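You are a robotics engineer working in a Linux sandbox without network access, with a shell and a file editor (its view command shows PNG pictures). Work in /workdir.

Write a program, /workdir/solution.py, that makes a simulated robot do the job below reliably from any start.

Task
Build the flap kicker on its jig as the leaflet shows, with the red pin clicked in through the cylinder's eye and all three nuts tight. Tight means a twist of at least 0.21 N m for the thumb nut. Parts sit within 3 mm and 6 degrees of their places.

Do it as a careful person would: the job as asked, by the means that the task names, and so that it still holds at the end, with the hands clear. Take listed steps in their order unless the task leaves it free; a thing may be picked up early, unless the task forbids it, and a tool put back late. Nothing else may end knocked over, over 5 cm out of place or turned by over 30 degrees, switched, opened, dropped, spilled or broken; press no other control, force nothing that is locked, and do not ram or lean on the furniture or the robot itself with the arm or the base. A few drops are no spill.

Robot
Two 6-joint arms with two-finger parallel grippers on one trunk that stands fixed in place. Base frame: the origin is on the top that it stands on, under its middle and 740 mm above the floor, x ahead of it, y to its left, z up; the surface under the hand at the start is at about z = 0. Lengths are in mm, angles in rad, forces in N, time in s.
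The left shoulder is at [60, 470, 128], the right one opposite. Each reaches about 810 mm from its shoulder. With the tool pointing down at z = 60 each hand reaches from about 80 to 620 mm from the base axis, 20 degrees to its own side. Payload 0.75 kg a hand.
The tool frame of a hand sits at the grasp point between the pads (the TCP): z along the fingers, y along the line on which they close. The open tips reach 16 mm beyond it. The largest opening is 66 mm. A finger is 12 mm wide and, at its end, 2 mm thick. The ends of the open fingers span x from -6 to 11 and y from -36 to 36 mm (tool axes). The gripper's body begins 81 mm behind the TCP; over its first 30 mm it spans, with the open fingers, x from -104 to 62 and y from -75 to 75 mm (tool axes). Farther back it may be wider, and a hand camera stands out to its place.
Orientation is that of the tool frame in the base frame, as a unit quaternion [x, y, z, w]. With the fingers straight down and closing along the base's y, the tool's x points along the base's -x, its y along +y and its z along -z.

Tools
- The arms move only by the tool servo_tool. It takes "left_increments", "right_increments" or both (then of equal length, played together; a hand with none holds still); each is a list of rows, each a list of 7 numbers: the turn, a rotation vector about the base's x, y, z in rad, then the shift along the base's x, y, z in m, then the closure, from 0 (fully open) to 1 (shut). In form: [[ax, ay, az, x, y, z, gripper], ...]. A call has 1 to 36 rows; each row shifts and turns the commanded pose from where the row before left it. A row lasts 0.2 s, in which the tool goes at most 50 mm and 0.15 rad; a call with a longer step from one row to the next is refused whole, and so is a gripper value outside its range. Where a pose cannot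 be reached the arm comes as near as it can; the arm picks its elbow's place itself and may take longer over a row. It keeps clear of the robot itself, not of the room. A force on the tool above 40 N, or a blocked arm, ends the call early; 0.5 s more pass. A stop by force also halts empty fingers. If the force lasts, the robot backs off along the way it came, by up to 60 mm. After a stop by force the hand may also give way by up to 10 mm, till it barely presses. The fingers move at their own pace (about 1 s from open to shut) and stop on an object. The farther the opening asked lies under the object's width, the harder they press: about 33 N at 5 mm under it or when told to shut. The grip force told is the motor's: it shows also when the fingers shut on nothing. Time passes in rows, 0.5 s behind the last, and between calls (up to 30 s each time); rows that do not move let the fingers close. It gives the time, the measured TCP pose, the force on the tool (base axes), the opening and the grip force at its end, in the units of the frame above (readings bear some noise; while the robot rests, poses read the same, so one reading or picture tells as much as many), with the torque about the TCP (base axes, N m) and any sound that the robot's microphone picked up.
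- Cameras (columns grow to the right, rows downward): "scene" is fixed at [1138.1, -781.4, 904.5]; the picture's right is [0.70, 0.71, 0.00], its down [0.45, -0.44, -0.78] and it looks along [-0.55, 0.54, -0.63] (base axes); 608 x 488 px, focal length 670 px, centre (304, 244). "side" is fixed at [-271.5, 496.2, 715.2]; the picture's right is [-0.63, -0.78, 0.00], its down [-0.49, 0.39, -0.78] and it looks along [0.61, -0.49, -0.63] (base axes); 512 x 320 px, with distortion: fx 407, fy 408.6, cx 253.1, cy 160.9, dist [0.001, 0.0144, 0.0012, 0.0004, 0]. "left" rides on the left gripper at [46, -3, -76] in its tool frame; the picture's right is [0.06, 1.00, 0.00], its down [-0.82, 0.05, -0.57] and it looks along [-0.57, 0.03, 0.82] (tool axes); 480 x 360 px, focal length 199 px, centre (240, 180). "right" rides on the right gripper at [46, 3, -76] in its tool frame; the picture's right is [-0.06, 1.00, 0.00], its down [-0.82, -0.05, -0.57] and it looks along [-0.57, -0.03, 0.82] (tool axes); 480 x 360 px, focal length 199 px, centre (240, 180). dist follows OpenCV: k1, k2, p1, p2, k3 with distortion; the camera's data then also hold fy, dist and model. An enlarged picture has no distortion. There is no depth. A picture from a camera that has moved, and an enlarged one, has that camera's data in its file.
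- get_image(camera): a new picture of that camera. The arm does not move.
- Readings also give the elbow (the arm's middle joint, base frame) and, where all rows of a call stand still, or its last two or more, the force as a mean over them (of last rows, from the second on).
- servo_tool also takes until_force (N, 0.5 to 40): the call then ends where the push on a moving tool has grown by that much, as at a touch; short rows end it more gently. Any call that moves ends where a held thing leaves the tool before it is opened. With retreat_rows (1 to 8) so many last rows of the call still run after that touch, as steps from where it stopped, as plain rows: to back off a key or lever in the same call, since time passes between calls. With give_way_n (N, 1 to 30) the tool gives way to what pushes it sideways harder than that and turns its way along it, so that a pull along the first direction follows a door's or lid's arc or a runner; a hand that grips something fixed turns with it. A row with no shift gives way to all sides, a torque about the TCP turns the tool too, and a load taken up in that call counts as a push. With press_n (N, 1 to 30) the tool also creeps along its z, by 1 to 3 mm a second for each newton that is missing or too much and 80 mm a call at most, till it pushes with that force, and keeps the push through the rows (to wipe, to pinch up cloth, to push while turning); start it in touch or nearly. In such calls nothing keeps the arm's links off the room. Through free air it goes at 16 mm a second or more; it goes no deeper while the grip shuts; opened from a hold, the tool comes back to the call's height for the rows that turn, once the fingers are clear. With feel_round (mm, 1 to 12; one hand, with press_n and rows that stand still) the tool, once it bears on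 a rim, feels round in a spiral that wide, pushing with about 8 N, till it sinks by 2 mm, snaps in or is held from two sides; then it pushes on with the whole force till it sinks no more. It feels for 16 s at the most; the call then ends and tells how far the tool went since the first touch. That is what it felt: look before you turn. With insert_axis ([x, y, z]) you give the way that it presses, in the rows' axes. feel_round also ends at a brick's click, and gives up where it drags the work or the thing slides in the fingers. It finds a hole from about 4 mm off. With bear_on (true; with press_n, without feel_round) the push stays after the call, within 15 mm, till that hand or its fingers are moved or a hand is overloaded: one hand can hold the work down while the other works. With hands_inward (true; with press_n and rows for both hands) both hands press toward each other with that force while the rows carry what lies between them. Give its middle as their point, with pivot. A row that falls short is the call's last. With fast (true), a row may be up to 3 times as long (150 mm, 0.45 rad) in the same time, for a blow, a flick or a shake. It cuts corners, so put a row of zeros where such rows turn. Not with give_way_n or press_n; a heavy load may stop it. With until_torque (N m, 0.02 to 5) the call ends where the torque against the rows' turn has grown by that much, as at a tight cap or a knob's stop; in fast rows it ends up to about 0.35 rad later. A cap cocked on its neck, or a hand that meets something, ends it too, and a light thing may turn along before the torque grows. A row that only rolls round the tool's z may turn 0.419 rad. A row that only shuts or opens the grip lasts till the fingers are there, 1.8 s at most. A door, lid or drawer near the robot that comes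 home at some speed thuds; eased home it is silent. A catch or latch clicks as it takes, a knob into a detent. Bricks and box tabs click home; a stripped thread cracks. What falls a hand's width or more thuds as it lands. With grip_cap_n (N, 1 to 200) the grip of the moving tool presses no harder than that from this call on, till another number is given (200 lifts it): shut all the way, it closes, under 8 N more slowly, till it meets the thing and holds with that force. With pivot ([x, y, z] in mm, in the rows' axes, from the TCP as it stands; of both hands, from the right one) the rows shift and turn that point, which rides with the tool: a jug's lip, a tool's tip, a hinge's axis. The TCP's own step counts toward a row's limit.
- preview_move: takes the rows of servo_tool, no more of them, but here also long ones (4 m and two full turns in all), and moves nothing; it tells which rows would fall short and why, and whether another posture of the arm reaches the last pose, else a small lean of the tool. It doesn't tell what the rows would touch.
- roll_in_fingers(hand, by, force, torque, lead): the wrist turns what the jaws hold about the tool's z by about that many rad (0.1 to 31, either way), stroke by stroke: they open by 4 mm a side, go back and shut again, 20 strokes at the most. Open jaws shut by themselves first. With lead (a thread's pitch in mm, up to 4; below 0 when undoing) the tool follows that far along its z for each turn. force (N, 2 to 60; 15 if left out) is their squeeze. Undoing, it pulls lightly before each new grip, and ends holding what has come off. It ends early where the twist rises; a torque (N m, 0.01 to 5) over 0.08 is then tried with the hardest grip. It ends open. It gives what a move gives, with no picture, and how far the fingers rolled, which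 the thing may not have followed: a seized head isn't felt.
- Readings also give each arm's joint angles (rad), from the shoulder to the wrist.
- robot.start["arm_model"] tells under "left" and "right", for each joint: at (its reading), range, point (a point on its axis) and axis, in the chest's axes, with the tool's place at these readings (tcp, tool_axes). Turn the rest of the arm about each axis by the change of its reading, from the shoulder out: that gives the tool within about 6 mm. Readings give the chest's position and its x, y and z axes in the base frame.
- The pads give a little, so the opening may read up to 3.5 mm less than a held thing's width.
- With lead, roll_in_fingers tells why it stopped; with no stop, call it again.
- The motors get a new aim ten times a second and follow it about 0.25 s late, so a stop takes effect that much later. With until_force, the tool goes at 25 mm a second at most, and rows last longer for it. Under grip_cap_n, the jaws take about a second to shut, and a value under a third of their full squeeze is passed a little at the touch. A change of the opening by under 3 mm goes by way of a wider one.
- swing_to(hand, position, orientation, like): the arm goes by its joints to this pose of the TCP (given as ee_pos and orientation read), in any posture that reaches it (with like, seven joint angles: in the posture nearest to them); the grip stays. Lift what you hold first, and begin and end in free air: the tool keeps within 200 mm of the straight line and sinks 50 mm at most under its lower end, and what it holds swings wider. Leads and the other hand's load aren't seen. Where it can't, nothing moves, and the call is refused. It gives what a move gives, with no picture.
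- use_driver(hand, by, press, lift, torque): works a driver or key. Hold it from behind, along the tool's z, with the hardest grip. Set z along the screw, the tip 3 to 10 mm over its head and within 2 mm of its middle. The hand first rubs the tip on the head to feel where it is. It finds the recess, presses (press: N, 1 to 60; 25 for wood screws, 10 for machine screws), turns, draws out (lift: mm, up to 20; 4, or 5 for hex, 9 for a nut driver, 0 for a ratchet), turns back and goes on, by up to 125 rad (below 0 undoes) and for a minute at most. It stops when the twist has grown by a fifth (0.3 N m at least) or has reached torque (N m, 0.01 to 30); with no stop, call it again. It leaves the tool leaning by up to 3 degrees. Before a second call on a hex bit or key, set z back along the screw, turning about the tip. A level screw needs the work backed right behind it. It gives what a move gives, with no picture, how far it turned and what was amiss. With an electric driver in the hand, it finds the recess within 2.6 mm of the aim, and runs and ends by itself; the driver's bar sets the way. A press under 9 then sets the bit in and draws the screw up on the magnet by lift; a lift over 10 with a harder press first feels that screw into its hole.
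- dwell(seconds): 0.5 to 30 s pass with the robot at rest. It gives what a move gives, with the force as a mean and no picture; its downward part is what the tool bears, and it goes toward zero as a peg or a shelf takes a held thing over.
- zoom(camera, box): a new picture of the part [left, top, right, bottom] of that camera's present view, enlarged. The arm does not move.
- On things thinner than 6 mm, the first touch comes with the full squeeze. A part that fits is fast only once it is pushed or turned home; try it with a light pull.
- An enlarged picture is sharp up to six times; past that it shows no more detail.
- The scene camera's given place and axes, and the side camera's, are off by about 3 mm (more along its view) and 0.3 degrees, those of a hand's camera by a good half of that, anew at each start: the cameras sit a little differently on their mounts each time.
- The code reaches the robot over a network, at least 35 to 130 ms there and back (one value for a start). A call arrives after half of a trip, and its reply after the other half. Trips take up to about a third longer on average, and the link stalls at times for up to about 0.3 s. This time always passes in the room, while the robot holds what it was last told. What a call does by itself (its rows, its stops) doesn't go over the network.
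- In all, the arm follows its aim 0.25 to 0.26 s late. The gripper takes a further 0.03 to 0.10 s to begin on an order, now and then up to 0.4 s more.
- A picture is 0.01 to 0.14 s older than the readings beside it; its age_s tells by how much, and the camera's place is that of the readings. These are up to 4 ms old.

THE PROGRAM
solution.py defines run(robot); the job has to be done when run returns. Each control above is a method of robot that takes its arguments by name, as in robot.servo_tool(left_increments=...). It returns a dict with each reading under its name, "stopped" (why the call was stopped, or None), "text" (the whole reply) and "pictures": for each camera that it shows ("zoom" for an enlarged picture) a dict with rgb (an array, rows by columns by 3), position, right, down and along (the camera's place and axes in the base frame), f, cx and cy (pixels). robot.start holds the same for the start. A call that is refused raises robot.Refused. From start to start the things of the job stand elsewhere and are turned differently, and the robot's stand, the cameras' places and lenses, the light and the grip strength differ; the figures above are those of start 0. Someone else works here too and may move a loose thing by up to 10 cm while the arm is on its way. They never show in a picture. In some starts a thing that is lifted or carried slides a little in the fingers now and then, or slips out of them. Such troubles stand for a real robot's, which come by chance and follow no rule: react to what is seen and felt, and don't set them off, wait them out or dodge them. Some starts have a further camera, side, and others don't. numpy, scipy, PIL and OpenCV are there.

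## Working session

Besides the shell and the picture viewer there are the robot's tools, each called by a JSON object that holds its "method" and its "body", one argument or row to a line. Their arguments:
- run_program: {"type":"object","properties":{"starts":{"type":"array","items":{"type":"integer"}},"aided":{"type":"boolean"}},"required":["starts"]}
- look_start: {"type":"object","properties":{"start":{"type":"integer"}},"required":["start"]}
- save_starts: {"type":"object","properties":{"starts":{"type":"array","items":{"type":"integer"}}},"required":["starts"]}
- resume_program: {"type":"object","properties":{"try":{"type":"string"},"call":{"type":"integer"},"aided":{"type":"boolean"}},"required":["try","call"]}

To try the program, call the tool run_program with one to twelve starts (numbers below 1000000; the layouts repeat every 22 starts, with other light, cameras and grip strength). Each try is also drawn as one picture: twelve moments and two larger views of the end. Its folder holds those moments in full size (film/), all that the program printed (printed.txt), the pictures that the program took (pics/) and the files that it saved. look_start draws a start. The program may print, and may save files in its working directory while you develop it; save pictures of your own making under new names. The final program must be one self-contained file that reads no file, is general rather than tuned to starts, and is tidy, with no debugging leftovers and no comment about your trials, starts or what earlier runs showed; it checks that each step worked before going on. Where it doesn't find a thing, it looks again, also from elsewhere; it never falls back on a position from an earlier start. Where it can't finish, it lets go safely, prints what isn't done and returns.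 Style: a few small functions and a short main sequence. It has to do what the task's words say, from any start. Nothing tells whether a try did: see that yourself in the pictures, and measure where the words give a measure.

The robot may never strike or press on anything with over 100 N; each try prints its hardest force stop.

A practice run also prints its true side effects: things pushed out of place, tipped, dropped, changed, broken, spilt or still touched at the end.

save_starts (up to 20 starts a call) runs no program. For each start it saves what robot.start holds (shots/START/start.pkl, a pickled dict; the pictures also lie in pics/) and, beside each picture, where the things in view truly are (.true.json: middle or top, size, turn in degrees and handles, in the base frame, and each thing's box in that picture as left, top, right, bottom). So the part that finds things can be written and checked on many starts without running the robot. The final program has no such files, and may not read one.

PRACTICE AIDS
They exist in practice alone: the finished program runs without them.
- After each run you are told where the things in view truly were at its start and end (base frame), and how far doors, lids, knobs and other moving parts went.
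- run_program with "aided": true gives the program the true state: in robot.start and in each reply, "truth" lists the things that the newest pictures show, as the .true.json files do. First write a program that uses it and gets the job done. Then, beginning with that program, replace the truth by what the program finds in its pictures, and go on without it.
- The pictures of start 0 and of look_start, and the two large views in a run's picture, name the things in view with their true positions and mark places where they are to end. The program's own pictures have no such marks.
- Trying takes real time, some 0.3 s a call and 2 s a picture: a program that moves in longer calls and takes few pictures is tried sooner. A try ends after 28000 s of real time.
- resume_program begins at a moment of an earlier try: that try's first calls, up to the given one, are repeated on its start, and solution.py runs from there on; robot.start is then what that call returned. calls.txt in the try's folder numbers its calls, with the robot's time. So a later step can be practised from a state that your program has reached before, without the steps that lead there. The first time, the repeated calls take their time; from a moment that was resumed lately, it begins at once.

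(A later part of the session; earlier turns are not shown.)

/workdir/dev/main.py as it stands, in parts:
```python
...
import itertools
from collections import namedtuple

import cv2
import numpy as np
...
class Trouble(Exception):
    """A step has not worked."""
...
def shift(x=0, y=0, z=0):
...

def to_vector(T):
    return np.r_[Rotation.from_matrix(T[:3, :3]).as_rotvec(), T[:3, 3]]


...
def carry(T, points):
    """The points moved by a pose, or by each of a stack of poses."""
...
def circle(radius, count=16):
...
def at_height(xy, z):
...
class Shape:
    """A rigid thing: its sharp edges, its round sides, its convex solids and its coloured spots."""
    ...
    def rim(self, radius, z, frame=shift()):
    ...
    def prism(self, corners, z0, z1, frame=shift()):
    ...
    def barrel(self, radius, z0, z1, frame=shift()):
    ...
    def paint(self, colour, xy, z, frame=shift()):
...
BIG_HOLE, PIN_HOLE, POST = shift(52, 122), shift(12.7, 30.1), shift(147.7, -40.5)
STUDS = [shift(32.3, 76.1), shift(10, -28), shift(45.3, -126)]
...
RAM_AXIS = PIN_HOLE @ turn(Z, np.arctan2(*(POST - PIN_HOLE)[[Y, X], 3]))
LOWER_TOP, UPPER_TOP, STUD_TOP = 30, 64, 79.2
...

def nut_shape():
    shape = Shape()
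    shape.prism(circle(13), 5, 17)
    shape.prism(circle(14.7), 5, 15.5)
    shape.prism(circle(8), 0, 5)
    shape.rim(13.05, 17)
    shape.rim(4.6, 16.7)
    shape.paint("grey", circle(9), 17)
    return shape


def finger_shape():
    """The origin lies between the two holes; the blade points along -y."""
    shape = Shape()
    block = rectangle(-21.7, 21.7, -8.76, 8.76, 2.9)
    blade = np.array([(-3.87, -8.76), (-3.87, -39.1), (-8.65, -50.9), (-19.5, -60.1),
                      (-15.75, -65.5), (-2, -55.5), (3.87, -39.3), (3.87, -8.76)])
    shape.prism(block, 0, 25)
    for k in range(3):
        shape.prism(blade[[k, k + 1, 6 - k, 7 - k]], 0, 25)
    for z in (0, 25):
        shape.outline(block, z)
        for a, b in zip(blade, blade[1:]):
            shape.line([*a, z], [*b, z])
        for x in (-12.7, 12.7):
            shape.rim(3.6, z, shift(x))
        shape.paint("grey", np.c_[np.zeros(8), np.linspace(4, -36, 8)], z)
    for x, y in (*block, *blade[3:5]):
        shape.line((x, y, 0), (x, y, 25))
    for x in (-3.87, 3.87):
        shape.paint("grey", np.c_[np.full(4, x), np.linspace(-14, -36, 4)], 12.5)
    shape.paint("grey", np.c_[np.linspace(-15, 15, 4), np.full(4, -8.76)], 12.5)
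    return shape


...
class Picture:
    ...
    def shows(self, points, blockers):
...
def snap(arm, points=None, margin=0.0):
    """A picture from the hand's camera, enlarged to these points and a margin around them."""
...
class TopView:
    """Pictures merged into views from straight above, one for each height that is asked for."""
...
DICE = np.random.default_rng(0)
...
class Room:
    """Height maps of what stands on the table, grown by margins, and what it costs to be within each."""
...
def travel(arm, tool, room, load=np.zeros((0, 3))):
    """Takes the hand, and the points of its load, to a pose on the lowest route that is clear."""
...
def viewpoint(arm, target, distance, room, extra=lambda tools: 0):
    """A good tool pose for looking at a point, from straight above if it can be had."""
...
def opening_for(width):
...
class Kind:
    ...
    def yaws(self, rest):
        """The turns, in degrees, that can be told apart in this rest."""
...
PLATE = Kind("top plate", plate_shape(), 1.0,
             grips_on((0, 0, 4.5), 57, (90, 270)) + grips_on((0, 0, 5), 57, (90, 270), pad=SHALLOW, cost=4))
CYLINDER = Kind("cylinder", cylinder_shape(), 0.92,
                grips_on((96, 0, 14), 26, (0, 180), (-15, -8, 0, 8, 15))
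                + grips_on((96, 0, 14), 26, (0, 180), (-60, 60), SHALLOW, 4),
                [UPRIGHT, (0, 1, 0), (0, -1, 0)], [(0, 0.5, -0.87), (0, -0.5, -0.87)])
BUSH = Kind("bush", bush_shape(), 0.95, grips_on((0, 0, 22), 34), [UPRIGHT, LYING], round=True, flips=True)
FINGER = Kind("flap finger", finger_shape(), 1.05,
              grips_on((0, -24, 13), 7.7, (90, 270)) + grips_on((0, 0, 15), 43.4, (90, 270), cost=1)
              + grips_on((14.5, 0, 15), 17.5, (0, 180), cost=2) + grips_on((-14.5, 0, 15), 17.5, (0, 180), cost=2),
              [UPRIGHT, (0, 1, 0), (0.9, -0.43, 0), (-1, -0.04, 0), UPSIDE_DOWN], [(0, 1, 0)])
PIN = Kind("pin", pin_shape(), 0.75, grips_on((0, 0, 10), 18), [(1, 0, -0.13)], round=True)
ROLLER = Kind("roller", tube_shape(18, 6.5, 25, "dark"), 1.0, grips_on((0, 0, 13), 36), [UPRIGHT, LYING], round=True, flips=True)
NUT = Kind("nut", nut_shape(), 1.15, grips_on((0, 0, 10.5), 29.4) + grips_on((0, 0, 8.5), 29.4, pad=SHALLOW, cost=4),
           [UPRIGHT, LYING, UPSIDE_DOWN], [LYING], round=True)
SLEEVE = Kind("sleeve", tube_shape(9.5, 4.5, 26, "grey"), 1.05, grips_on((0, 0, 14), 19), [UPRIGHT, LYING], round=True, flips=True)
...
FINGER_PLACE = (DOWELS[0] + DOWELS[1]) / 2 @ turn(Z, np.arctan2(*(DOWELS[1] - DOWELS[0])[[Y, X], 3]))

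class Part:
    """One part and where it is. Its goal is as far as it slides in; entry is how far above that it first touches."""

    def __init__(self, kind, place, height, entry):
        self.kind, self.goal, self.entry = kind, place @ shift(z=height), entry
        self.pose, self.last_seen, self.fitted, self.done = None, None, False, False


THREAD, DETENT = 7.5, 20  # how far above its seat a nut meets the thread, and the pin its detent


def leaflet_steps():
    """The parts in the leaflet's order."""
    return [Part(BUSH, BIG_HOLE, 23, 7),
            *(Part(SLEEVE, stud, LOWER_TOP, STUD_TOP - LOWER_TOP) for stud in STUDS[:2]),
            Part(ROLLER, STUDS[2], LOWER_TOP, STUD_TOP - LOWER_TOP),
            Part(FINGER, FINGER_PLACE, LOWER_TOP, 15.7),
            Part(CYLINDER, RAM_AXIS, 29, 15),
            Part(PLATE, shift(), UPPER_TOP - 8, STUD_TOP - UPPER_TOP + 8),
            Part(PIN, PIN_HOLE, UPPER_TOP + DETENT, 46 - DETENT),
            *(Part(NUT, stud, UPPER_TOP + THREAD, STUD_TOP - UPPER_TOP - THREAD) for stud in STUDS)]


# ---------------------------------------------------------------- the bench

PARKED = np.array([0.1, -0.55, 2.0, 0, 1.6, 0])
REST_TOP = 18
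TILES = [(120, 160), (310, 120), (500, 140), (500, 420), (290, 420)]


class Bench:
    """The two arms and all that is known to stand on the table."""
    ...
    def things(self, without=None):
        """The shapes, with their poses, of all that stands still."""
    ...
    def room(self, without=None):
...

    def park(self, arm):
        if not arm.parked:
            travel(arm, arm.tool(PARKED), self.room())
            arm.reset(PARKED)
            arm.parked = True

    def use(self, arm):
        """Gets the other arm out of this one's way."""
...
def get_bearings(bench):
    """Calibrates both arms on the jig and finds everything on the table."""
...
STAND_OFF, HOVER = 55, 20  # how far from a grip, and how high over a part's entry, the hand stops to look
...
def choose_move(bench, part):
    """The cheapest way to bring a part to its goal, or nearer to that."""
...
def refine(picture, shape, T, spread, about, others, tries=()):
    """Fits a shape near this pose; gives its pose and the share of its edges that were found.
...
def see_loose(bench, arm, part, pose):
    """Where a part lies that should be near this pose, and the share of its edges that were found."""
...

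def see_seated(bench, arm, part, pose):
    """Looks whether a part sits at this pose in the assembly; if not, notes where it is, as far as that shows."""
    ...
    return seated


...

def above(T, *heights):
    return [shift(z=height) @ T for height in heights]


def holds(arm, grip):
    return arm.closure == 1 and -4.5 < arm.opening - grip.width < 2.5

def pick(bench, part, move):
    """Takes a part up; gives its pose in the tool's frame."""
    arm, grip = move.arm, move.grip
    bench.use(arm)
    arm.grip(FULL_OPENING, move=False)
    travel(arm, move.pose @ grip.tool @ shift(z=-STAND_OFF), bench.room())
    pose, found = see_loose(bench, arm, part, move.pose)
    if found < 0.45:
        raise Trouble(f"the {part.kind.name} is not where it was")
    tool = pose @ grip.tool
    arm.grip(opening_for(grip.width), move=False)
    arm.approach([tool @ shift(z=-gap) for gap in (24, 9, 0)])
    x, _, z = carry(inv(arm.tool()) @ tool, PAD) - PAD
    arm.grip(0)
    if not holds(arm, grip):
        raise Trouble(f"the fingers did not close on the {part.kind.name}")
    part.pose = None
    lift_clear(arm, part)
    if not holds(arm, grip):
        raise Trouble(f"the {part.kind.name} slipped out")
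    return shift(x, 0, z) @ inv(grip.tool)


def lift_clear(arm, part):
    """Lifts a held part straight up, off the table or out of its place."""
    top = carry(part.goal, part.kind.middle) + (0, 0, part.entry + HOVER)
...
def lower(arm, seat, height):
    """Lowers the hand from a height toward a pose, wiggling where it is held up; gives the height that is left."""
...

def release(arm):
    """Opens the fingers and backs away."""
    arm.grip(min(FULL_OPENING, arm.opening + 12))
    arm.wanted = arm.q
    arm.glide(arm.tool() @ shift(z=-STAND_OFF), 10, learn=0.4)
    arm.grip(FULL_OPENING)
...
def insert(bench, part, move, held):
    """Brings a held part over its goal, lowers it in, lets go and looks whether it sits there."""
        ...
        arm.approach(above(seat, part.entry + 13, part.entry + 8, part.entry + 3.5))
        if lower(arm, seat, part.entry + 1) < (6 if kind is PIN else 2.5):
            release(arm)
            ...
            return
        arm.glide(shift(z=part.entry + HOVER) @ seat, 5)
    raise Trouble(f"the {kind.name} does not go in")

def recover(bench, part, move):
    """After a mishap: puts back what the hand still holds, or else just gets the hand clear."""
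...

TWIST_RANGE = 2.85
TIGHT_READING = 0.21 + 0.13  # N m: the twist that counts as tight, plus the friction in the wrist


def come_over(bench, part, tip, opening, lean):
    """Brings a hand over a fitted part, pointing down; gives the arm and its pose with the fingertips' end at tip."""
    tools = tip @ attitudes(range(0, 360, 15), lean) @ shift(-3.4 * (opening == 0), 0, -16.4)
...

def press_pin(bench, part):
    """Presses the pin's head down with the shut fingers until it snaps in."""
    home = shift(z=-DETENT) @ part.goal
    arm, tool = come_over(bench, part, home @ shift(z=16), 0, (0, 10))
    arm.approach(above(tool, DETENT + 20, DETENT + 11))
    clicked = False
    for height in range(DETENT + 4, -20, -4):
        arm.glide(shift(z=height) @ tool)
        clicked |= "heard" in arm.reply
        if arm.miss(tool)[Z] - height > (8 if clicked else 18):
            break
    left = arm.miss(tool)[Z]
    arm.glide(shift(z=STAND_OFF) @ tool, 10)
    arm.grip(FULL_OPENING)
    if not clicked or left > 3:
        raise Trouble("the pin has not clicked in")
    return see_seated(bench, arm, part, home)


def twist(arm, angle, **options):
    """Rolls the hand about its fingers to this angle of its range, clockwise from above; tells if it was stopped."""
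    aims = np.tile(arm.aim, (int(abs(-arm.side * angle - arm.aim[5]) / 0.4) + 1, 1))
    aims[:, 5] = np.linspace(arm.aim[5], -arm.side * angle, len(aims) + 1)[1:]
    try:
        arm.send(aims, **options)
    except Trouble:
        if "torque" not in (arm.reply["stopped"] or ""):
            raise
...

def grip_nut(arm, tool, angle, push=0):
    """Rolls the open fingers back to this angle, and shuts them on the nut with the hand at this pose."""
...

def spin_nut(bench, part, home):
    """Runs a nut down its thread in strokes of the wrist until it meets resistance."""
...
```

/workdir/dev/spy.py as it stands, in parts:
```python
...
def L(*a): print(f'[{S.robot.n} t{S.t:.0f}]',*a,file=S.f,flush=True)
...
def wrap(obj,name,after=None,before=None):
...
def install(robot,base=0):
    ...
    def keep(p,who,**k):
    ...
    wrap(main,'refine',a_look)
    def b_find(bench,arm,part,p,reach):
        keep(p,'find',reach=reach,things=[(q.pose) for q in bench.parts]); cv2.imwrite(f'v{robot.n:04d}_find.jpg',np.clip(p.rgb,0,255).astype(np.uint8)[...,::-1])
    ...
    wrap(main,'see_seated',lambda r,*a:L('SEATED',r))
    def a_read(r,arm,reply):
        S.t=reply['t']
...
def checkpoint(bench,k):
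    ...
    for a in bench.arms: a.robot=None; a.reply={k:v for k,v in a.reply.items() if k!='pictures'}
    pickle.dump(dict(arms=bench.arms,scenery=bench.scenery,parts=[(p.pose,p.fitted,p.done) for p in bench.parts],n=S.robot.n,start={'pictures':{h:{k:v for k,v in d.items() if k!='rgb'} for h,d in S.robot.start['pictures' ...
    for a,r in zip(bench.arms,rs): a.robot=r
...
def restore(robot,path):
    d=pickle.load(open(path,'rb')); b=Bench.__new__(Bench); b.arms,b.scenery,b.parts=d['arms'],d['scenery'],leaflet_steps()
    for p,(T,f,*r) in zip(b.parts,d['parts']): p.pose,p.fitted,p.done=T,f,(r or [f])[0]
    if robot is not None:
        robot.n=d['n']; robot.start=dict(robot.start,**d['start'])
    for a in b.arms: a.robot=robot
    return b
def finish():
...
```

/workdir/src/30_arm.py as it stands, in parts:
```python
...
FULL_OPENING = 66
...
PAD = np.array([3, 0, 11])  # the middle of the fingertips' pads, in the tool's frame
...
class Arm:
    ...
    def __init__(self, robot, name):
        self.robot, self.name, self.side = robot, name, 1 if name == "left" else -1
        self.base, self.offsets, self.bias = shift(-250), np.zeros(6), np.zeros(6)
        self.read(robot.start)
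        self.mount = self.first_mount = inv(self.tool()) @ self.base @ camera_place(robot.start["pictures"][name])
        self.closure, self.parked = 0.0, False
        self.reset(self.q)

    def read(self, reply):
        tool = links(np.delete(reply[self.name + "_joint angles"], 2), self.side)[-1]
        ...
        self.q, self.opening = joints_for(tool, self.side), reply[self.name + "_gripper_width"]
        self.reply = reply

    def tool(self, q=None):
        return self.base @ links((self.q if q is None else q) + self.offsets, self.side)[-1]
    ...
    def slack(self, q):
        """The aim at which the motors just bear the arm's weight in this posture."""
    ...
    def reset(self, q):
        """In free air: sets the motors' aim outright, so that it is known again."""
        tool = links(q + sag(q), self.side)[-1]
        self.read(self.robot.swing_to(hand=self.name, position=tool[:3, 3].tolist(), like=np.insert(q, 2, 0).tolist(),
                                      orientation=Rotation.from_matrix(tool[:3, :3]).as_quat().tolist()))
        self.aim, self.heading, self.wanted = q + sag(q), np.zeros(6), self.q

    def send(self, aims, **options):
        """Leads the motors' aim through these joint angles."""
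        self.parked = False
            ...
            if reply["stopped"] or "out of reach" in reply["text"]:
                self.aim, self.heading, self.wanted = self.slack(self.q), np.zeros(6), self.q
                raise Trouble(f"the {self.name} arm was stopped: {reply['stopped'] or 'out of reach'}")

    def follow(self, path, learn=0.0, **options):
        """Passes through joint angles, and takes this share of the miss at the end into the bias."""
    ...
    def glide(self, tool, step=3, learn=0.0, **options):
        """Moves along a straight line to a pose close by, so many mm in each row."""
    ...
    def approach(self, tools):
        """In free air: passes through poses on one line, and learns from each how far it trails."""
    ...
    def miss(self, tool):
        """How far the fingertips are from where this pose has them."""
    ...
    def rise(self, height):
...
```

```bash
cd /workdir; python - <<'E'
def sub(p,a,b):
    s=open(p).read(); assert s.count(a)==1,(p,a,s.count(a)); open(p,'w').write(s.replace(a,b))
def cut(p,a,b,new):
    s=open(p).read(); i=s.index(a); j=s.index(b,i) if b else len(s); open(p,'w').write(s[:i]+new+s[j:])
cut('src/20_shapes.py','def nut_shape','def finger_shape','''def nut_shape():
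    shape = Shape()
    shape.barrel(8.9, 0.5, 5)
    shape.barrel(14.4, 6, 16)
    shape.prism(circle(13), 5, 17)
    shape.prism(circle(8.4), 0, 5)
    for radius, z in ((13.05, 17), (4.6, 16.7), (13.05, 5), (8.6, 0.2), (4.6, 0.3)):
        shape.rim(radius, z)
    for radius, z in ((9, 17), (14.4, 11), (11, 5)):
        shape.paint("grey", circle(radius), z)
    return shape


''')
cut('src/65_parts.py','class Part:',None,'''class Part:
    """One part and where it is.

    It first touches at entry above its goal, slides down to its goal, and is fastened from there down to its home.
    """

    def __init__(self, kind, place, height, entry, travel=0):
        self.kind, self.entry, self.travel = kind, entry, travel
        self.home, self.goal = place @ shift(z=height), place @ shift(z=height + travel)
        self.pose, self.last_seen, self.fitted, self.fastened = None, None, False, not travel

    @property
    def done(self):
        return self.fitted and self.fastened


def leaflet_steps():
    """The parts in the leaflet's order."""
    return [Part(BUSH, BIG_HOLE, 23, 7),
            *(Part(SLEEVE, stud, LOWER_TOP, STUD_TOP - LOWER_TOP) for stud in STUDS[:2]),
            Part(ROLLER, STUDS[2], LOWER_TOP, STUD_TOP - LOWER_TOP),
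            Part(FINGER, FINGER_PLACE, LOWER_TOP, 15.7),
            Part(CYLINDER, RAM_AXIS, 29, 15),
            Part(PLATE, shift(), UPPER_TOP - 8, STUD_TOP - UPPER_TOP + 8),
            Part(PIN, PIN_HOLE, UPPER_TOP, 26, travel=20),
            *(Part(NUT, stud, UPPER_TOP, 7.7, travel=7.5) for stud in STUDS)]


''')
cut('src/78_look.py','def see_seated',None,'''def see_seated(bench, arm, part):
    """Looks whether a part sits in its place, and how deep; if not, notes where it is, as far as that shows."""
    kind, places = part.kind, above(part.home, *np.arange(0, part.travel + 1, 6.5))
    picture = snap(arm, carry(np.array(places), kind.skin).reshape(-1, 3), 12)
    seen, found = max((refine(picture, kind.shape, T, (0.02, 0.02, 0.01, 1.2, 1.2, 3), shift(*carry(T, kind.middle)),
                              bench.things(part), (5,)) for T in places), key=lambda pair: pair[1])
    place = shift(z=np.clip((seen - part.home)[Z, 3], 0, part.travel)) @ part.home
    part.fitted = found > 0.45 and abs(carry(seen - place, kind.skin) / (3.5, 3.5, 6)).max() < 1
    part.pose = place if part.fitted else seen if found > 0.55 else None
    part.last_seen = part.home[:3, 3]


def look_down(bench, place, distance):
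    """Brings the nearer hand's camera over a place; gives that arm."""
    arm = bench.arms[int(carry(inv(bench.arms[0].base), place)[Y] > 0)]
    bench.use(arm)
    arm.grip(FULL_OPENING, move=False)
    travel(arm, viewpoint(arm, place, distance, bench.room()), bench.room())
    return arm


def find_around(bench, part, place, reach):
    """Seeks a part near a place in every rest, on the table or on what stands there; gives its pose or None."""
    kind, arm, xy = part.kind, look_down(bench, place, 400), place[:2]
    view = TopView([snap(arm, place + at_height(circle(reach), 0))], xy - reach - kind.radius, xy + reach + kind.radius)
    heights = bench.room(part).heights(view.xy)
    supports = cv2.dilate(heights, np.ones((int(kind.radius / view.cell) | 1,) * 2))
    loose = Room([(p.kind.shape, p.pose) for p in bench.parts if p.pose is not None and p.kind is not PLATE])
    free, guesses = (norm(view.xy - xy, axis=-1) < reach) & (loose.heights(view.xy) < heights + (heights == 0)), []
    for level in LEVELS:
        allowed = free & (heights < level + 3) & (abs(supports - level) < 3)
        allowed |= free & (abs(heights - level) < 3)
        if allowed.sum() > 200:
            guesses += [view.search(kind.shape, T, kind.yaws(T), allowed) for T in shift(z=level) @ np.array(kind.rests)]
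    best, pose = 0, None
    for score, T in sorted(guesses, key=lambda guess: -guess[0])[:5]:
        if score > 0.6 * kind.least_score:
            T, found = see_loose(bench, arm, part, T)
            if found > 0.55 and found + 0.4 * score > best:
                best, pose = found + 0.4 * score, T
    return pose


def search(bench, part):
    """Looks for a part: in its place if it was near that, around where it was last, then all over the table."""
    places = [carry(bench.arms[0].base, (x, y * side, 0)) for side in (1, -1) for x, y in TILES + [(100, 300)]]
    if part.last_seen is not None:
        near = part.last_seen * (1, 1, 0)
        places = [near] + sorted(places, key=lambda place: norm(place - near))
        if norm(near[:2] - part.home[:2, 3]) < 80:
            see_seated(bench, look_down(bench, carry(part.home, part.kind.middle), 140 + part.kind.radius), part)
    for place in places:
        if part.pose is None:
            part.pose = find_around(bench, part, place + (*DICE.normal(0, 15, 2), 0), 180)
    if part.pose is None:
        raise Trouble(f"the {part.kind.name} is not to be found")


''')
sub('src/70_world.py','REST_TOP = 18\n','REST_TOP = 18\nLEVELS = (0, 10.5, REST_TOP, LOWER_TOP - 2, UPPER_TOP)  # the heights of the surfaces that a part may land on\n')
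sub('src/80_handling.py','''def above(T, *heights):
    return [shift(z=height) @ T for height in heights]


''','')
sub('src/10_geometry.py','''def to_vector(T):''','''def above(T, *heights):
    return [shift(z=height) @ T for height in heights]


def to_vector(T):''')
cut('src/80_handling.py','def pick(','def lift_clear','''def pick(bench, part, move):
    """Takes a part up; gives its pose in the tool's frame."""
    arm, grip = move.arm, move.grip
    bench.use(arm)
    arm.grip(FULL_OPENING, move=False)
    travel(arm, move.pose @ grip.tool @ shift(z=-STAND_OFF), bench.room())
    pose, found = see_loose(bench, arm, part, move.pose)
    part.pose, part.last_seen = None, carry(move.pose, part.kind.middle)
    if found < 0.5:
        raise Trouble(f"the {part.kind.name} is not where it was")
    tool = pose @ grip.tool
    arm.grip(opening_for(grip.width), move=False)
    arm.approach([tool @ shift(z=-gap) for gap in (24, 9, 0)])
    x, _, z = carry(inv(arm.tool()) @ tool, PAD) - PAD
    arm.grip(0)
    if not holds(arm, grip):
        raise Trouble(f"the fingers did not close on the {part.kind.name}")
    arm.took = move
    lift_clear(arm, part)
    if not holds(arm, grip):
        raise Trouble(f"the {part.kind.name} slipped out")
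    return shift(x, 0, z) @ inv(grip.tool)


''')
sub('src/80_handling.py','''    arm.grip(min(FULL_OPENING, arm.opening + 12))
    arm.wanted = arm.q
''','''    arm.grip(min(FULL_OPENING, arm.opening + 12))
    arm.wanted, arm.took = arm.q, None
''')
sub('src/80_handling.py','''    release(arm)
    if any(norm(rest[Z, :3] - move.place[Z, :3]) < 0.1 for rest in part.kind.rests) or part.kind.round:
''','''    release(arm)
    part.last_seen = carry(move.place, part.kind.middle)
    if any(norm(rest[Z, :3] - move.place[Z, :3]) < 0.1 for rest in part.kind.rests) or part.kind.round:
''')
cut('src/80_handling.py','        if lower(arm, seat, part.entry + 1)','        arm.glide(shift(z=part.entry + HOVER) @ seat, 5)','''        if lower(arm, seat, part.entry + 1) < (6 if kind is PIN else 3):
            release(arm)
            return see_seated(bench, arm, part)
''')
cut('src/80_handling.py','def recover',None,'''def move_part(bench, part):
    """Brings a part to its goal, or to a place from which it can be brought there."""
    move = choose_move(bench, part)
    held = pick(bench, part, move)
    (insert if move.final else set_down)(bench, part, move, held)


def put_back(bench, part, move):
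    """Sets a part that is still in the fingers down where it was taken from."""
    arm, tool = move.arm, move.pose @ move.grip.tool
    lift_clear(arm, part)
    if arm.opening > 3:
        travel(arm, shift(z=30) @ tool, bench.room(), carry(inv(move.grip.tool), part.kind.skin))
        for height in range(24, -4, -3):
            arm.glide(shift(z=height) @ tool, learn=0.4 * (height > 15))
            if arm.miss(tool)[Z] > height + 3.5:
                break


def recover(bench, part):
    """After a mishap: puts back what a hand still holds, and gets that hand clear."""
    for arm in [arm for arm in bench.arms if not arm.parked]:
        if arm.took and arm.opening > 3:
            with suppress(Trouble):
                put_back(bench, part, arm.took)
        if arm.took:
            part.last_seen, arm.took = arm.tool()[:3, 3], None
        with suppress(Trouble):
            arm.grip(min(FULL_OPENING, arm.opening + 12))
            arm.rise(50)
        arm.reset(arm.q)


''')
sub('src/10_geometry.py','from collections import namedtuple\n','from collections import namedtuple\nfrom contextlib import suppress\n')
sub('src/30_arm.py','self.closure, self.parked = 0.0, False','self.closure, self.parked, self.took = 0.0, False, None')
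cut('src/85_fasten.py','TWIST_RANGE','def come_over','''TWIST_RANGE = 2.85
TIGHT_READING = 0.21 + 0.09  # N m: the twist that counts as tight, plus the friction in the wrist
FIRM_READING = 0.45  # N m: no need to twist any harder


''')
cut('src/85_fasten.py','def press_pin','def twist','''def press_pin(bench, part):
    """Presses the pin's head down with the shut fingers until it snaps in."""
    arm, tool = come_over(bench, part, part.home @ shift(z=16), 0, (0, 10))
    arm.approach(above(tool, part.travel + 20, part.travel + 11))
    for height in range(part.travel + 4, -20, -4):
        arm.glide(shift(z=height) @ tool)
        if arm.miss(tool)[Z] - height > (8 if bench.heard("snap") else 18):
            break
    left = arm.miss(tool)[Z]
    arm.glide(shift(z=STAND_OFF) @ tool, 10)
    arm.grip(FULL_OPENING)
    see_seated(bench, arm, part)
    if not bench.heard("snap") or left > 3:
        raise Trouble("the pin has not clicked in")
    part.fastened = True


''')
cut('src/85_fasten.py','def twist','def grip_nut','''def twist(arm, angle, **options):
    """Rolls the hand about its fingers to this angle of its range, clockwise from above."""
    aims = np.tile(arm.aim, (int(abs(-arm.side * angle - arm.aim[5]) / 0.4) + 1, 1))
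    aims[:, 5] = np.linspace(arm.aim[5], -arm.side * angle, len(aims) + 1)[1:]
    arm.send(aims, **options)


''')
cut('src/85_fasten.py','def spin_nut',None,'''def spin_nut(bench, part):
    """Runs a nut down its thread in strokes of the wrist until it meets resistance."""
    arm, tool = come_over(bench, part, part.home @ shift(z=4), 40, (0,))
    height = (part.pose - part.home)[Z, 3]
    arm.approach(above(tool, height + 22, height + 9, height))
    for stroke in range(11):
        grip_nut(arm, shift(z=max(0, height - 1.1 * stroke)) @ tool, -TWIST_RANGE, 3 if stroke < 2 else 0.5)
        try:
            twist(arm, TWIST_RANGE, until_torque=0.2)
        except Trouble:
            break
    release(arm)
    arm.reset(arm.q)


def tighten_nut(bench, part):
    """Runs a nut down, then turns it on in small steps until it is firm or the fingers slip on it."""
    spin_nut(bench, part)
    arm, tool = come_over(bench, part, part.home @ shift(z=4), 40, (0,))
    arm.approach(above(tool, 22, 9, 0))
    start, reading = np.clip(-arm.side * arm.q[5], -TWIST_RANGE, 0.5), 0
    for _ in range(3):
        grip_nut(arm, tool, start)
        grasp = arm.tool()
        for angle in start + np.arange(0.1, 2, 0.1):
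            twist(arm, angle)
            reading = max(reading, arm.reply[arm.name + "_ft_torque"][Z])
            if reading > FIRM_READING or norm((arm.tool() - grasp)[:2, 3]) > 2.5:
                break
        if reading > TIGHT_READING + 0.05:
            break
    release(arm)
    see_seated(bench, arm, part)
    if reading < TIGHT_READING or not part.fitted or (part.pose - part.home)[Z, 3] > 5:
        raise Trouble("the nut is not tight")
    part.fastened = True


''')
open('src/90_run.py','w').write('''# ---------------------------------------------------------------- the job

def do_step(bench, part):
    """Finds, fits and fastens one part, and takes up again from what it sees after each mishap."""
    for _ in range(16):
        try:
            if part.pose is None:
                search(bench, part)
            elif not part.fitted:
                move_part(bench, part)
            elif not part.fastened:
                (press_pin if part.kind is PIN else tighten_nut)(bench, part)
        except Trouble as trouble:
            print(f"{trouble}; looking again")
            part.pose, part.fitted = None, False
            recover(bench, part)
        if part.done:
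            return
    raise Trouble(f"the {part.kind.name} could not be fitted")


def run(robot):
    bench = Bench(robot)
    try:
        get_bearings(bench)
        for part in bench.parts:
            do_step(bench, part)
    except Trouble as trouble:
        print(f"Giving up: {trouble}")
    for arm in bench.arms:
        with suppress(Trouble):
            bench.park(arm)
    left = [part.kind.name for part in bench.parts if not part.done]
    print("Not done: " + ", ".join(left) if left else "The flap kicker is built.")
''')
sub('src/30_arm.py','''        self.reply = reply
''','''        self.reply = reply
        self.sounds += reply.get("heard", "")
''')
sub('src/30_arm.py','''np.zeros(6), np.zeros(6)
        self.read(robot.start)''','''np.zeros(6), np.zeros(6)
        self.sounds = ""
        self.read(robot.start)''')
sub('src/70_world.py','''    def park(self, arm):''','''    def heard(self, sound):
        return any(sound in arm.sounds for arm in self.arms)

    def park(self, arm):''')
cut('src/30_arm.py','''        self.read(self.robot.swing_to''','''        self.aim, self.heading, self.wanted = q + sag''','''        try:
            self.read(self.robot.swing_to(hand=self.name, position=tool[:3, 3].tolist(), like=np.insert(q, 2, 0).tolist(),
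                                          orientation=Rotation.from_matrix(tool[:3, :3]).as_quat().tolist()))
        except self.robot.Refused:
            return
''')
sub('src/30_arm.py','''        self.reset(self.q)

    def read''','''        self.aim, self.heading, self.wanted = self.slack(self.q), np.zeros(6), self.q
        self.reset(self.q)

    def read''')
# spy
s=open('dev/spy.py').read()
i=s.index("    def b_find"); j=s.index("    def a_read")
s=s[:i]+'''    wrap(main,'find_around',lambda r,*a:L('FIND',None if r is None else (r[:3,3].round(),r[2,:3].round(2))))
    def a_snap(p,*a):
        if sys._getframe(2).f_code.co_name=='find_around':
            keep(p,'find'); cv2.imwrite(f'v{robot.n:04d}_find.jpg',np.clip(p.rgb,0,255).astype(np.uint8)[...,::-1])
    wrap(main,'snap',a_snap)
    def a_search(r,view,shape,*a):
        if sys._getframe(2).f_code.co_name in('find_around','<listcomp>') and r[0]>0.7: L('  guess %.2f'%r[0],r[1][:3,3].round(),r[1][2,:3].round(1))
    wrap(TopView,'search',a_search)
    wrap(main,'see_seated',lambda r,b,a,p:L('SEATED',p.fitted,None if p.pose is None else round((p.pose-p.home)[2,3],1)))
    wrap(main,'twist',lambda r,arm,*a,**k:sys._getframe(2).f_code.co_name=='tighten_nut' and L('  TW',arm.reply[arm.name+'_ft_torque'][2],arm.opening))
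'''+s[j:]
s=s.replace("(p.pose,p.fitted,p.done)","(p.pose,p.fitted,p.fastened)").replace("p.pose,p.fitted,p.done=T,f,(r or [f])[0]","p.pose,p.fitted,p.fastened=T,f,p.fastened or (r or [f])[0]")
s=s.replace("    for a in b.arms: a.robot=robot\n","    for a in b.arms: a.robot=robot; a.took=None; a.sounds=getattr(a,'sounds','')\n")
open('dev/spy.py','w').write(s)
E
dev/build.sh; cp dev/whole.py solution.py; OMP_NUM_THREADS=1 python dev/t_det2.py 012_start2 012_start12; python -m pyflakes dev/main.py 2>&1 | head
```

```text
012_start2 bus 1.1 sle 0.3 sle 1.6 rol 1.3 fla 1.1 cyl 0.2 top 2.7 pin 9.0 nut 3.8 nut 2.2 nut 5.5 scenery 3 [0.85, 1.34, 1.33, 1.07, 1.25, 1.36, 1.04, 1.36, 1.46, 1.39, 1.22, 1.4, 1.39] 24
012_start12 bus 1.7 sle 1.3 sle 0.5 rol 1.3 fla 1.4 cyl 1.0 top 2.1 pin 6.9 nut 1.0 nut 4.6 nut 1.2 scenery 3 [0.91, 1.24, 1.38, 1.11, 1.29, 1.32, 1.05, 1.35, 1.46, 1.45, 1.33, 1.41, 1.33] 23
python3.13: No module named pyflakes
```

{"method": "run_program", "body": {
  "starts": [4,5,6,7,8,9,10,11]
}}

```text
start 4: the program ran to its end; ended at 937 s after 573 calls; force stops 0; side effects: none; picture: runs/023_start4/film.png
truly, at the start (base frame, mm): spacer sleeve middle [430.0, -441.0, 13.0], turned -133.0 degrees; spacer sleeve middle [396.0, -258.0, 13.0], turned -129.0 degrees; pivot bush middle [140.0, -4.0, 20.0], turned 66.0 degrees; flap finger middle [264.0, -270.0, 13.0], turned -93.0 degrees; nose roller middle [176.0, -213.0, 12.0], turned -48.0 degrees; air cylinder middle [445.0, -216.0, 18.0], turned -91.0 degrees; cheek plate middle [341.0, 225.0, 22.0], turned -5.0 degrees; lock pin middle [543.0, 267.0, 7.0], turned 15.0 degrees; thumb nut middle [431.0, 457.0, 9.0], turned 51.0 degrees; thumb nut middle [447.0, 38.0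, 9.0], turned -45.0 degrees; thumb nut middle [148.0, 204.0, 9.0], turned 85.0 degrees; plywood rest middle [341.0, 228.0, 9.0], turned -95.0 degrees; pin block middle [250.0, 335.0, 17.0], turned -90.0 degrees; leaflet middle [608.0, -151.0, 133.0], turned -84.0 degrees
truly, at the end (base frame, mm): spacer sleeve middle [288.0, 26.0, 43.0], turned -73.0 degrees; spacer sleeve middle [265.0, -78.0, 43.0], turned -84.0 degrees; pivot bush middle [307.0, 72.0, 43.0], turned 34.0 degrees; flap finger middle [255.0, -135.0, 43.0], turned -71.0 degrees; nose roller middle [300.0, -177.0, 42.0], turned -2.0 degrees; air cylinder middle [337.0, -57.0, 47.0], turned -28.0 degrees; cheek plate middle [282.0, -50.0, 60.0], turned -90.0 degrees; lock pin middle [268.0, -20.0, 49.0], turned 132.0 degrees; thumb nut middle [265.0, -78.0, 72.0], turned -76.0 degrees; thumb nut middle [300.0, -176.0, 72.0], turned -17.0 degrees; thumb nut middle [287.0, 26.0, 72.0], turned 80.0 degrees; pin block middle [250.0, 335.0, 17.0], turned -90.0 degrees; plywood rest middle [341.0, 228.0, 9.0], turned -95.0 degrees
The flap kicker is built.
calls 573 t 937.1

start 5: the program ran to its end; ended at 969 s after 564 calls; force stops 0; side effects: none; picture: runs/023_start5/film.png
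truly, at the start (base frame, mm): spacer sleeve middle [163.0, -28.0, 13.0], turned -103.0 degrees; spacer sleeve middle [223.0, -444.0, 13.0], turned 44.0 degrees; pivot bush middle [272.0, -320.0, 20.0], turned 36.0 degrees; flap finger middle [454.0, -426.0, 13.0], turned 147.0 degrees; nose roller middle [91.0, -213.0, 12.0], turned -50.0 degrees; air cylinder middle [427.0, -253.0, 18.0], turned 48.0 degrees; cheek plate middle [316.0, 131.0, 22.0], turned 4.0 degrees; lock pin middle [55.0, 122.0, 7.0], turned 126.0 degrees; thumb nut middle [341.0, 278.0, 9.0], turned -163.0 degrees; thumb nut middle [460.0, -94.0, 9.0], turned 157.0 degrees; thumb nut middle [145.0, 362.0, 9.0], turned 84.0 degrees; plywood rest middle [315.0, 134.0, 9.0], turned -86.0 degrees; pin block middle [200.0, 285.0, 17.0], turned -90.0 degrees; leaflet middle [623.0, -173.0, 133.0], turned -91.0 degrees
truly, at the end (base frame, mm): spacer sleeve middle [215.0, -129.0, 43.0], turned -48.0 degrees; spacer sleeve middle [237.0, -24.0, 43.0], turned 109.0 degrees; pivot bush middle [257.0, 22.0, 43.0], turned 40.0 degrees; flap finger middle [206.0, -185.0, 43.0], turned -71.0 degrees; nose roller middle [250.0, -225.0, 42.0], turned -79.0 degrees; air cylinder middle [287.0, -106.0, 47.0], turned -28.0 degrees; cheek plate middle [232.0, -100.0, 60.0], turned -90.0 degrees; lock pin middle [218.0, -70.0, 49.0], turned -69.0 degrees; thumb nut middle [237.0, -24.0, 72.0], turned 113.0 degrees; thumb nut middle [250.0, -226.0, 72.0], turned 100.0 degrees; thumb nut middle [215.0, -128.0, 72.0], turned 174.0 degrees; pin block middle [200.0, 285.0, 17.0], turned -90.0 degrees; plywood rest middle [315.0, 134.0, 9.0], turned -86.0 degrees
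the left arm was stopped: stopped in row 5 (left hand): the held thing left the tool; the commanded pose is now the measured one; looking again
the left arm was stopped: stopped in row 5 (left hand): the held thing left the tool; the commanded pose is now the measured one; looking again
The flap kicker is built.
calls 564 t 968.7

start 6: the program ran to its end; ended at 881 s after 537 calls; force stops 0; side effects: none; picture: runs/023_start6/film.png
truly, at the start (base frame, mm): spacer sleeve middle [155.0, -48.0, 13.0], turned -119.0 degrees; spacer sleeve middle [214.0, -152.0, 13.0], turned 153.0 degrees; pivot bush middle [210.0, 37.0, 20.0], turned -89.0 degrees; flap finger middle [126.0, 24.0, 13.0], turned 23.0 degrees; nose roller middle [210.0, -331.0, 12.0], turned -147.0 degrees; air cylinder middle [479.0, -373.0, 18.0], turned -156.0 degrees; cheek plate middle [230.0, 268.0, 22.0], turned 22.0 degrees; lock pin middle [347.0, 563.0, 7.0], turned -170.0 degrees; thumb nut middle [474.0, 358.0, 9.0], turned -7.0 degrees; thumb nut middle [609.0, 374.0, 9.0], turned -103.0 degrees; thumb nut middle [428.0, 415.0, 9.0], turned 44.0 degrees; plywood rest middle [229.0, 270.0, 9.0], turned -68.0 degrees; pin block middle [250.0, 435.0, 17.0], turned -90.0 degrees; leaflet middle [643.0, 57.0, 133.0], turned -95.0 degrees
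truly, at the end (base frame, mm): spacer sleeve middle [266.0, 22.0, 43.0], turned -120.0 degrees; spacer sleeve middle [288.0, 126.0, 43.0], turned 172.0 degrees; pivot bush middle [308.0, 172.0, 43.0], turned -164.0 degrees; flap finger middle [256.0, -35.0, 43.0], turned -70.0 degrees; nose roller middle [301.0, -76.0, 42.0], turned -132.0 degrees; air cylinder middle [336.0, 44.0, 47.0], turned -28.0 degrees; cheek plate middle [282.0, 50.0, 60.0], turned -90.0 degrees; lock pin middle [268.0, 80.0, 49.0], turned -9.0 degrees; thumb nut middle [265.0, 22.0, 72.0], turned -94.0 degrees; thumb nut middle [300.0, -76.0, 72.0], turned -153.0 degrees; thumb nut middle [287.0, 126.0, 72.0], turned -44.0 degrees; pin block middle [250.0, 435.0, 17.0], turned -90.0 degrees; plywood rest middle [229.0, 270.0, 9.0], turned -68.0 degrees
The flap kicker is built.
calls 537 t 880.9

start 7: the program ran to its end; ended at 966 s after 562 calls; force stops 0; side effects: none; picture: runs/023_start7/film.png
truly, at the start (base frame, mm): spacer sleeve middle [366.0, -357.0, 13.0], turned -29.0 degrees; spacer sleeve middle [197.0, -120.0, 13.0], turned 42.0 degrees; pivot bush middle [57.0, -263.0, 20.0], turned 104.0 degrees; flap finger middle [474.0, -246.0, 13.0], turned -10.0 degrees; nose roller middle [291.0, -240.0, 12.0], turned -53.0 degrees; air cylinder middle [452.0, -458.0, 18.0], turned -97.0 degrees; cheek plate middle [279.0, 199.0, 22.0], turned -6.0 degrees; lock pin middle [132.0, 335.0, 7.0], turned 37.0 degrees; thumb nut middle [211.0, 63.0, 9.0], turned 0.0 degrees; thumb nut middle [522.0, 339.0, 9.0], turned 18.0 degrees; thumb nut middle [330.0, 358.0, 9.0], turned -149.0 degrees; plywood rest middle [279.0, 202.0, 9.0], turned -96.0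 degrees; leaflet middle [621.0, 59.0, 133.0], turned -87.0 degrees; pin block middle [250.0, 335.0, 17.0], turned -90.0 degrees
truly, at the end (base frame, mm): spacer sleeve middle [287.0, 26.0, 43.0], turned 106.0 degrees; pivot bush middle [307.0, 72.0, 43.0], turned 44.0 degrees; flap finger middle [256.0, -135.0, 43.0], turned -70.0 degrees; nose roller middle [301.0, -176.0, 42.0], turned -83.0 degrees; air cylinder middle [337.0, -56.0, 47.0], turned -28.0 degrees; cheek plate middle [282.0, -50.0, 60.0], turned -90.0 degrees; lock pin middle [268.0, -20.0, 49.0], turned 99.0 degrees; thumb nut middle [287.0, 26.0, 72.0], turned 48.0 degrees; thumb nut middle [265.0, -78.0, 72.0], turned -17.0 degrees; thumb nut middle [300.0, -176.0, 72.0], turned -29.0 degrees; pin block middle [250.0, 335.0, 17.0], turned -90.0 degrees; plywood rest middle [279.0, 202.0, 9.0], turned -96.0 degrees
The flap kicker is built.
calls 562 t 966.3

start 8: the program ran to its end; ended at 989 s after 574 calls; force stops 0; side effects: none; picture: runs/023_start8/film.png
truly, at the start (base frame, mm): spacer sleeve middle [448.0, -152.0, 13.0], turned -164.0 degrees; spacer sleeve middle [372.0, -276.0, 13.0], turned -113.0 degrees; pivot bush middle [272.0, -431.0, 20.0], turned 23.0 degrees; flap finger middle [458.0, -337.0, 13.0], turned -102.0 degrees; nose roller middle [71.0, -320.0, 12.0], turned -155.0 degrees; air cylinder middle [190.0, -119.0, 18.0], turned 111.0 degrees; cheek plate middle [239.0, 171.0, 22.0], turned 18.0 degrees; lock pin middle [496.0, 90.0, 7.0], turned -146.0 degrees; thumb nut middle [466.0, 271.0, 9.0], turned -170.0 degrees; thumb nut middle [149.0, 343.0, 9.0], turned -109.0 degrees; thumb nut middle [619.0, 254.0, 9.0], turned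 -95.0 degrees; plywood rest middle [238.0, 173.0, 9.0], turned -72.0 degrees; pin block middle [250.0, 335.0, 17.0], turned -90.0 degrees; leaflet middle [670.0, -95.0, 133.0], turned -88.0 degrees
truly, at the end (base frame, mm): spacer sleeve middle [287.0, 26.0, 43.0], turned -105.0 degrees; spacer sleeve middle [265.0, -78.0, 43.0], turned -83.0 degrees; pivot bush middle [308.0, 72.0, 43.0], turned 82.0 degrees; flap finger middle [255.0, -135.0, 43.0], turned -71.0 degrees; nose roller middle [300.0, -176.0, 42.0], turned 176.0 degrees; air cylinder middle [337.0, -57.0, 47.0], turned -28.0 degrees; cheek plate middle [282.0, -50.0, 60.0], turned -90.0 degrees; lock pin middle [268.0, -20.0, 49.0], turned 127.0 degrees; thumb nut middle [265.0, -78.0, 72.0], turned 104.0 degrees; thumb nut middle [300.0, -176.0, 72.0], turned 63.0 degrees; thumb nut middle [287.0, 26.0, 72.0], turned -163.0 degrees; pin block middle [250.0, 335.0, 17.0], turned -90.0 degrees; plywood rest middle [238.0, 173.0, 9.0], turned -72.0 degrees
the flap finger is not where it was; looking again
The flap kicker is built.
calls 574 t 988.9

start 9: the program ran to its end; ended at 962 s after 547 calls; force stops 0; side effects: none; picture: runs/023_start9/film.png
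truly, at the start (base frame, mm): spacer sleeve middle [502.0, -48.0, 13.0], turned -97.0 degrees; spacer sleeve middle [206.0, -203.0, 13.0], turned 16.0 degrees; pivot bush middle [135.0, -92.0, 20.0], turned -148.0 degrees; flap finger middle [467.0, -156.0, 13.0], turned 9.0 degrees; nose roller middle [127.0, -297.0, 12.0], turned 70.0 degrees; air cylinder middle [284.0, -334.0, 18.0], turned -4.0 degrees; cheek plate middle [364.0, 189.0, 22.0], turned 5.0 degrees; lock pin middle [458.0, 364.0, 7.0], turned 96.0 degrees; thumb nut middle [379.0, 375.0, 9.0], turned -26.0 degrees; thumb nut middle [324.0, 359.0, 9.0], turned -62.0 degrees; thumb nut middle [71.0, 205.0, 9.0], turned -51.0 degrees; plywood rest middle [363.0, 192.0, 9.0], turned -85.0 degrees; pin block middle [250.0, 335.0, 17.0], turned -90.0 degrees; leaflet middle [668.0, -73.0, 133.0], turned -87.0 degrees
truly, at the end (base frame, mm): spacer sleeve middle [265.0, -78.0, 43.0], turned -83.0 degrees; spacer sleeve middle [288.0, 26.0, 43.0], turned 75.0 degrees; pivot bush middle [306.0, 72.0, 43.0], turned -134.0 degrees; flap finger middle [256.0, -135.0, 43.0], turned -71.0 degrees; nose roller middle [301.0, -176.0, 42.0], turned 40.0 degrees; air cylinder middle [336.0, -56.0, 47.0], turned -28.0 degrees; cheek plate middle [282.0, -50.0, 60.0], turned -90.0 degrees; lock pin middle [268.0, -20.0, 49.0], turned -39.0 degrees; thumb nut middle [265.0, -78.0, 72.0], turned 169.0 degrees; thumb nut middle [300.0, -176.0, 72.0], turned 3.0 degrees; thumb nut middle [287.0, 26.0, 72.0], turned -43.0 degrees; pin block middle [250.0, 335.0, 17.0], turned -90.0 degrees; plywood rest middle [363.0, 192.0, 9.0], turned -85.0 degrees
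the flap finger is not where it was; looking again
The flap kicker is built.
calls 547 t 961.6

start 10: the program ran to its end; ended at 540 s after 273 calls; force stops 0; side effects: none; picture: runs/023_start10/film.png
truly, at the start (base frame, mm): spacer sleeve middle [101.0, 18.0, 13.0], turned 41.0 degrees; spacer sleeve middle [237.0, -212.0, 13.0], turned -172.0 degrees; pivot bush middle [483.0, -205.0, 20.0], turned 100.0 degrees; flap finger middle [165.0, -197.0, 13.0], turned -33.0 degrees; nose roller middle [452.0, -32.0, 12.0], turned 146.0 degrees; air cylinder middle [377.0, -328.0, 18.0], turned 95.0 degrees; cheek plate middle [234.0, 269.0, 22.0], turned 3.0 degrees; lock pin middle [359.0, 510.0, 7.0], turned 166.0 degrees; thumb nut middle [184.0, 42.0, 9.0], turned 93.0 degrees; thumb nut middle [523.0, 10.0, 9.0], turned 145.0 degrees; thumb nut middle [512.0, 125.0, 9.0], turned 5.0 degrees; plywood rest middle [234.0, 272.0, 9.0], turned -87.0 degrees; pin block middle [250.0, 435.0, 17.0], turned -90.0 degrees; leaflet middle [671.0, 77.0, 133.0], turned -89.0 degrees
truly, at the end (base frame, mm): spacer sleeve middle [101.0, 18.0, 13.0], turned 41.0 degrees; spacer sleeve middle [237.0, -212.0, 13.0], turned -172.0 degrees; pivot bush middle [460.0, -175.0, 17.0], turned 34.0 degrees; flap finger middle [165.0, -197.0, 13.0], turned -33.0 degrees; nose roller middle [452.0, -32.0, 12.0], turned 146.0 degrees; air cylinder middle [377.0, -328.0, 18.0], turned 95.0 degrees; cheek plate middle [234.0, 269.0, 22.0], turned 3.0 degrees; lock pin middle [359.0, 510.0, 7.0], turned 166.0 degrees; thumb nut middle [184.0, 42.0, 9.0], turned 93.0 degrees; thumb nut middle [523.0, 10.0, 9.0], turned 145.0 degrees; thumb nut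 middle [512.0, 125.0, 9.0], turned 5.0 degrees; pin block middle [250.0, 435.0, 17.0], turned -90.0 degrees; plywood rest middle [234.0, 272.0, 9.0], turned -87.0 degrees
the bush slipped out; looking again
the bush is not where it was; looking again
no hand can bring the bush to its place; looking again
no hand can bring the bush to its place; looking again
the bush is not to be found; looking again
the bush is not to be found; looking again
the bush is not to be found; looking again
the bush is not where it was; looking again
the bush is not where it was; looking again
no hand can bring the bush to its place; looking again
Giving up: the bush could not be fitted
Not done: bush, sleeve, sleeve, roller, flap finger, cylinder, top plate, pin, nut, nut, nut
calls 273 t 540.2

start 11: the program ran to its end; ended at 554 s after 298 calls; force stops 0; side effects: none; picture: runs/023_start11/film.png
truly, at the start (base frame, mm): spacer sleeve middle [323.0, -182.0, 13.0], turned -21.0 degrees; spacer sleeve middle [301.0, -238.0, 13.0], turned -108.0 degrees; pivot bush middle [374.0, -283.0, 20.0], turned 17.0 degrees; flap finger middle [456.0, -15.0, 13.0], turned 3.0 degrees; nose roller middle [127.0, -118.0, 12.0], turned 6.0 degrees; air cylinder middle [190.0, -87.0, 18.0], turned 96.0 degrees; cheek plate middle [335.0, 312.0, 22.0], turned 0.0 degrees; lock pin middle [87.0, 199.0, 7.0], turned -2.0 degrees; thumb nut middle [214.0, 87.0, 9.0], turned 140.0 degrees; thumb nut middle [429.0, 410.0, 9.0], turned -66.0 degrees; thumb nut middle [487.0, 172.0, 9.0], turned -19.0 degrees; plywood rest middle [335.0, 315.0, 9.0], turned -90.0 degrees; pin block middle [250.0, 435.0, 17.0], turned -90.0 degrees; leaflet middle [652.0, 72.0, 133.0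], turned -90.0 degrees
truly, at the end (base frame, mm): spacer sleeve middle [323.0, -182.0, 13.0], turned -21.0 degrees; spacer sleeve middle [301.0, -238.0, 13.0], turned -108.0 degrees; pivot bush middle [374.0, -280.0, 20.0], turned 16.0 degrees; flap finger middle [456.0, -15.0, 13.0], turned 3.0 degrees; nose roller middle [127.0, -118.0, 12.0], turned 6.0 degrees; air cylinder middle [190.0, -87.0, 18.0], turned 96.0 degrees; cheek plate middle [335.0, 312.0, 22.0], turned 0.0 degrees; lock pin middle [87.0, 199.0, 7.0], turned -2.0 degrees; thumb nut middle [214.0, 87.0, 9.0], turned 140.0 degrees; thumb nut middle [429.0, 410.0, 9.0], turned -66.0 degrees; thumb nut middle [487.0, 172.0, 9.0], turned -19.0 degrees; pin block middle [250.0, 435.0, 17.0], turned -90.0 degrees; plywood rest middle [335.0, 315.0, 9.0], turned -90.0 degrees
the bush has slid too far in the fingers; looking again
the bush has slid too far in the fingers; looking again
the bush has slid too far in the fingers; looking again
the bush has slid too far in the fingers; looking again
the bush has slid too far in the fingers; looking again
the bush has slid too far in the fingers; looking again
the bush has slid too far in the fingers; looking again
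the bush has slid too far in the fingers; looking again
Giving up: the bush could not be fitted
Not done: bush, sleeve, sleeve, roller, flap finger, cylinder, top plate, pin, nut, nut, nut
calls 298 t 553.6
```

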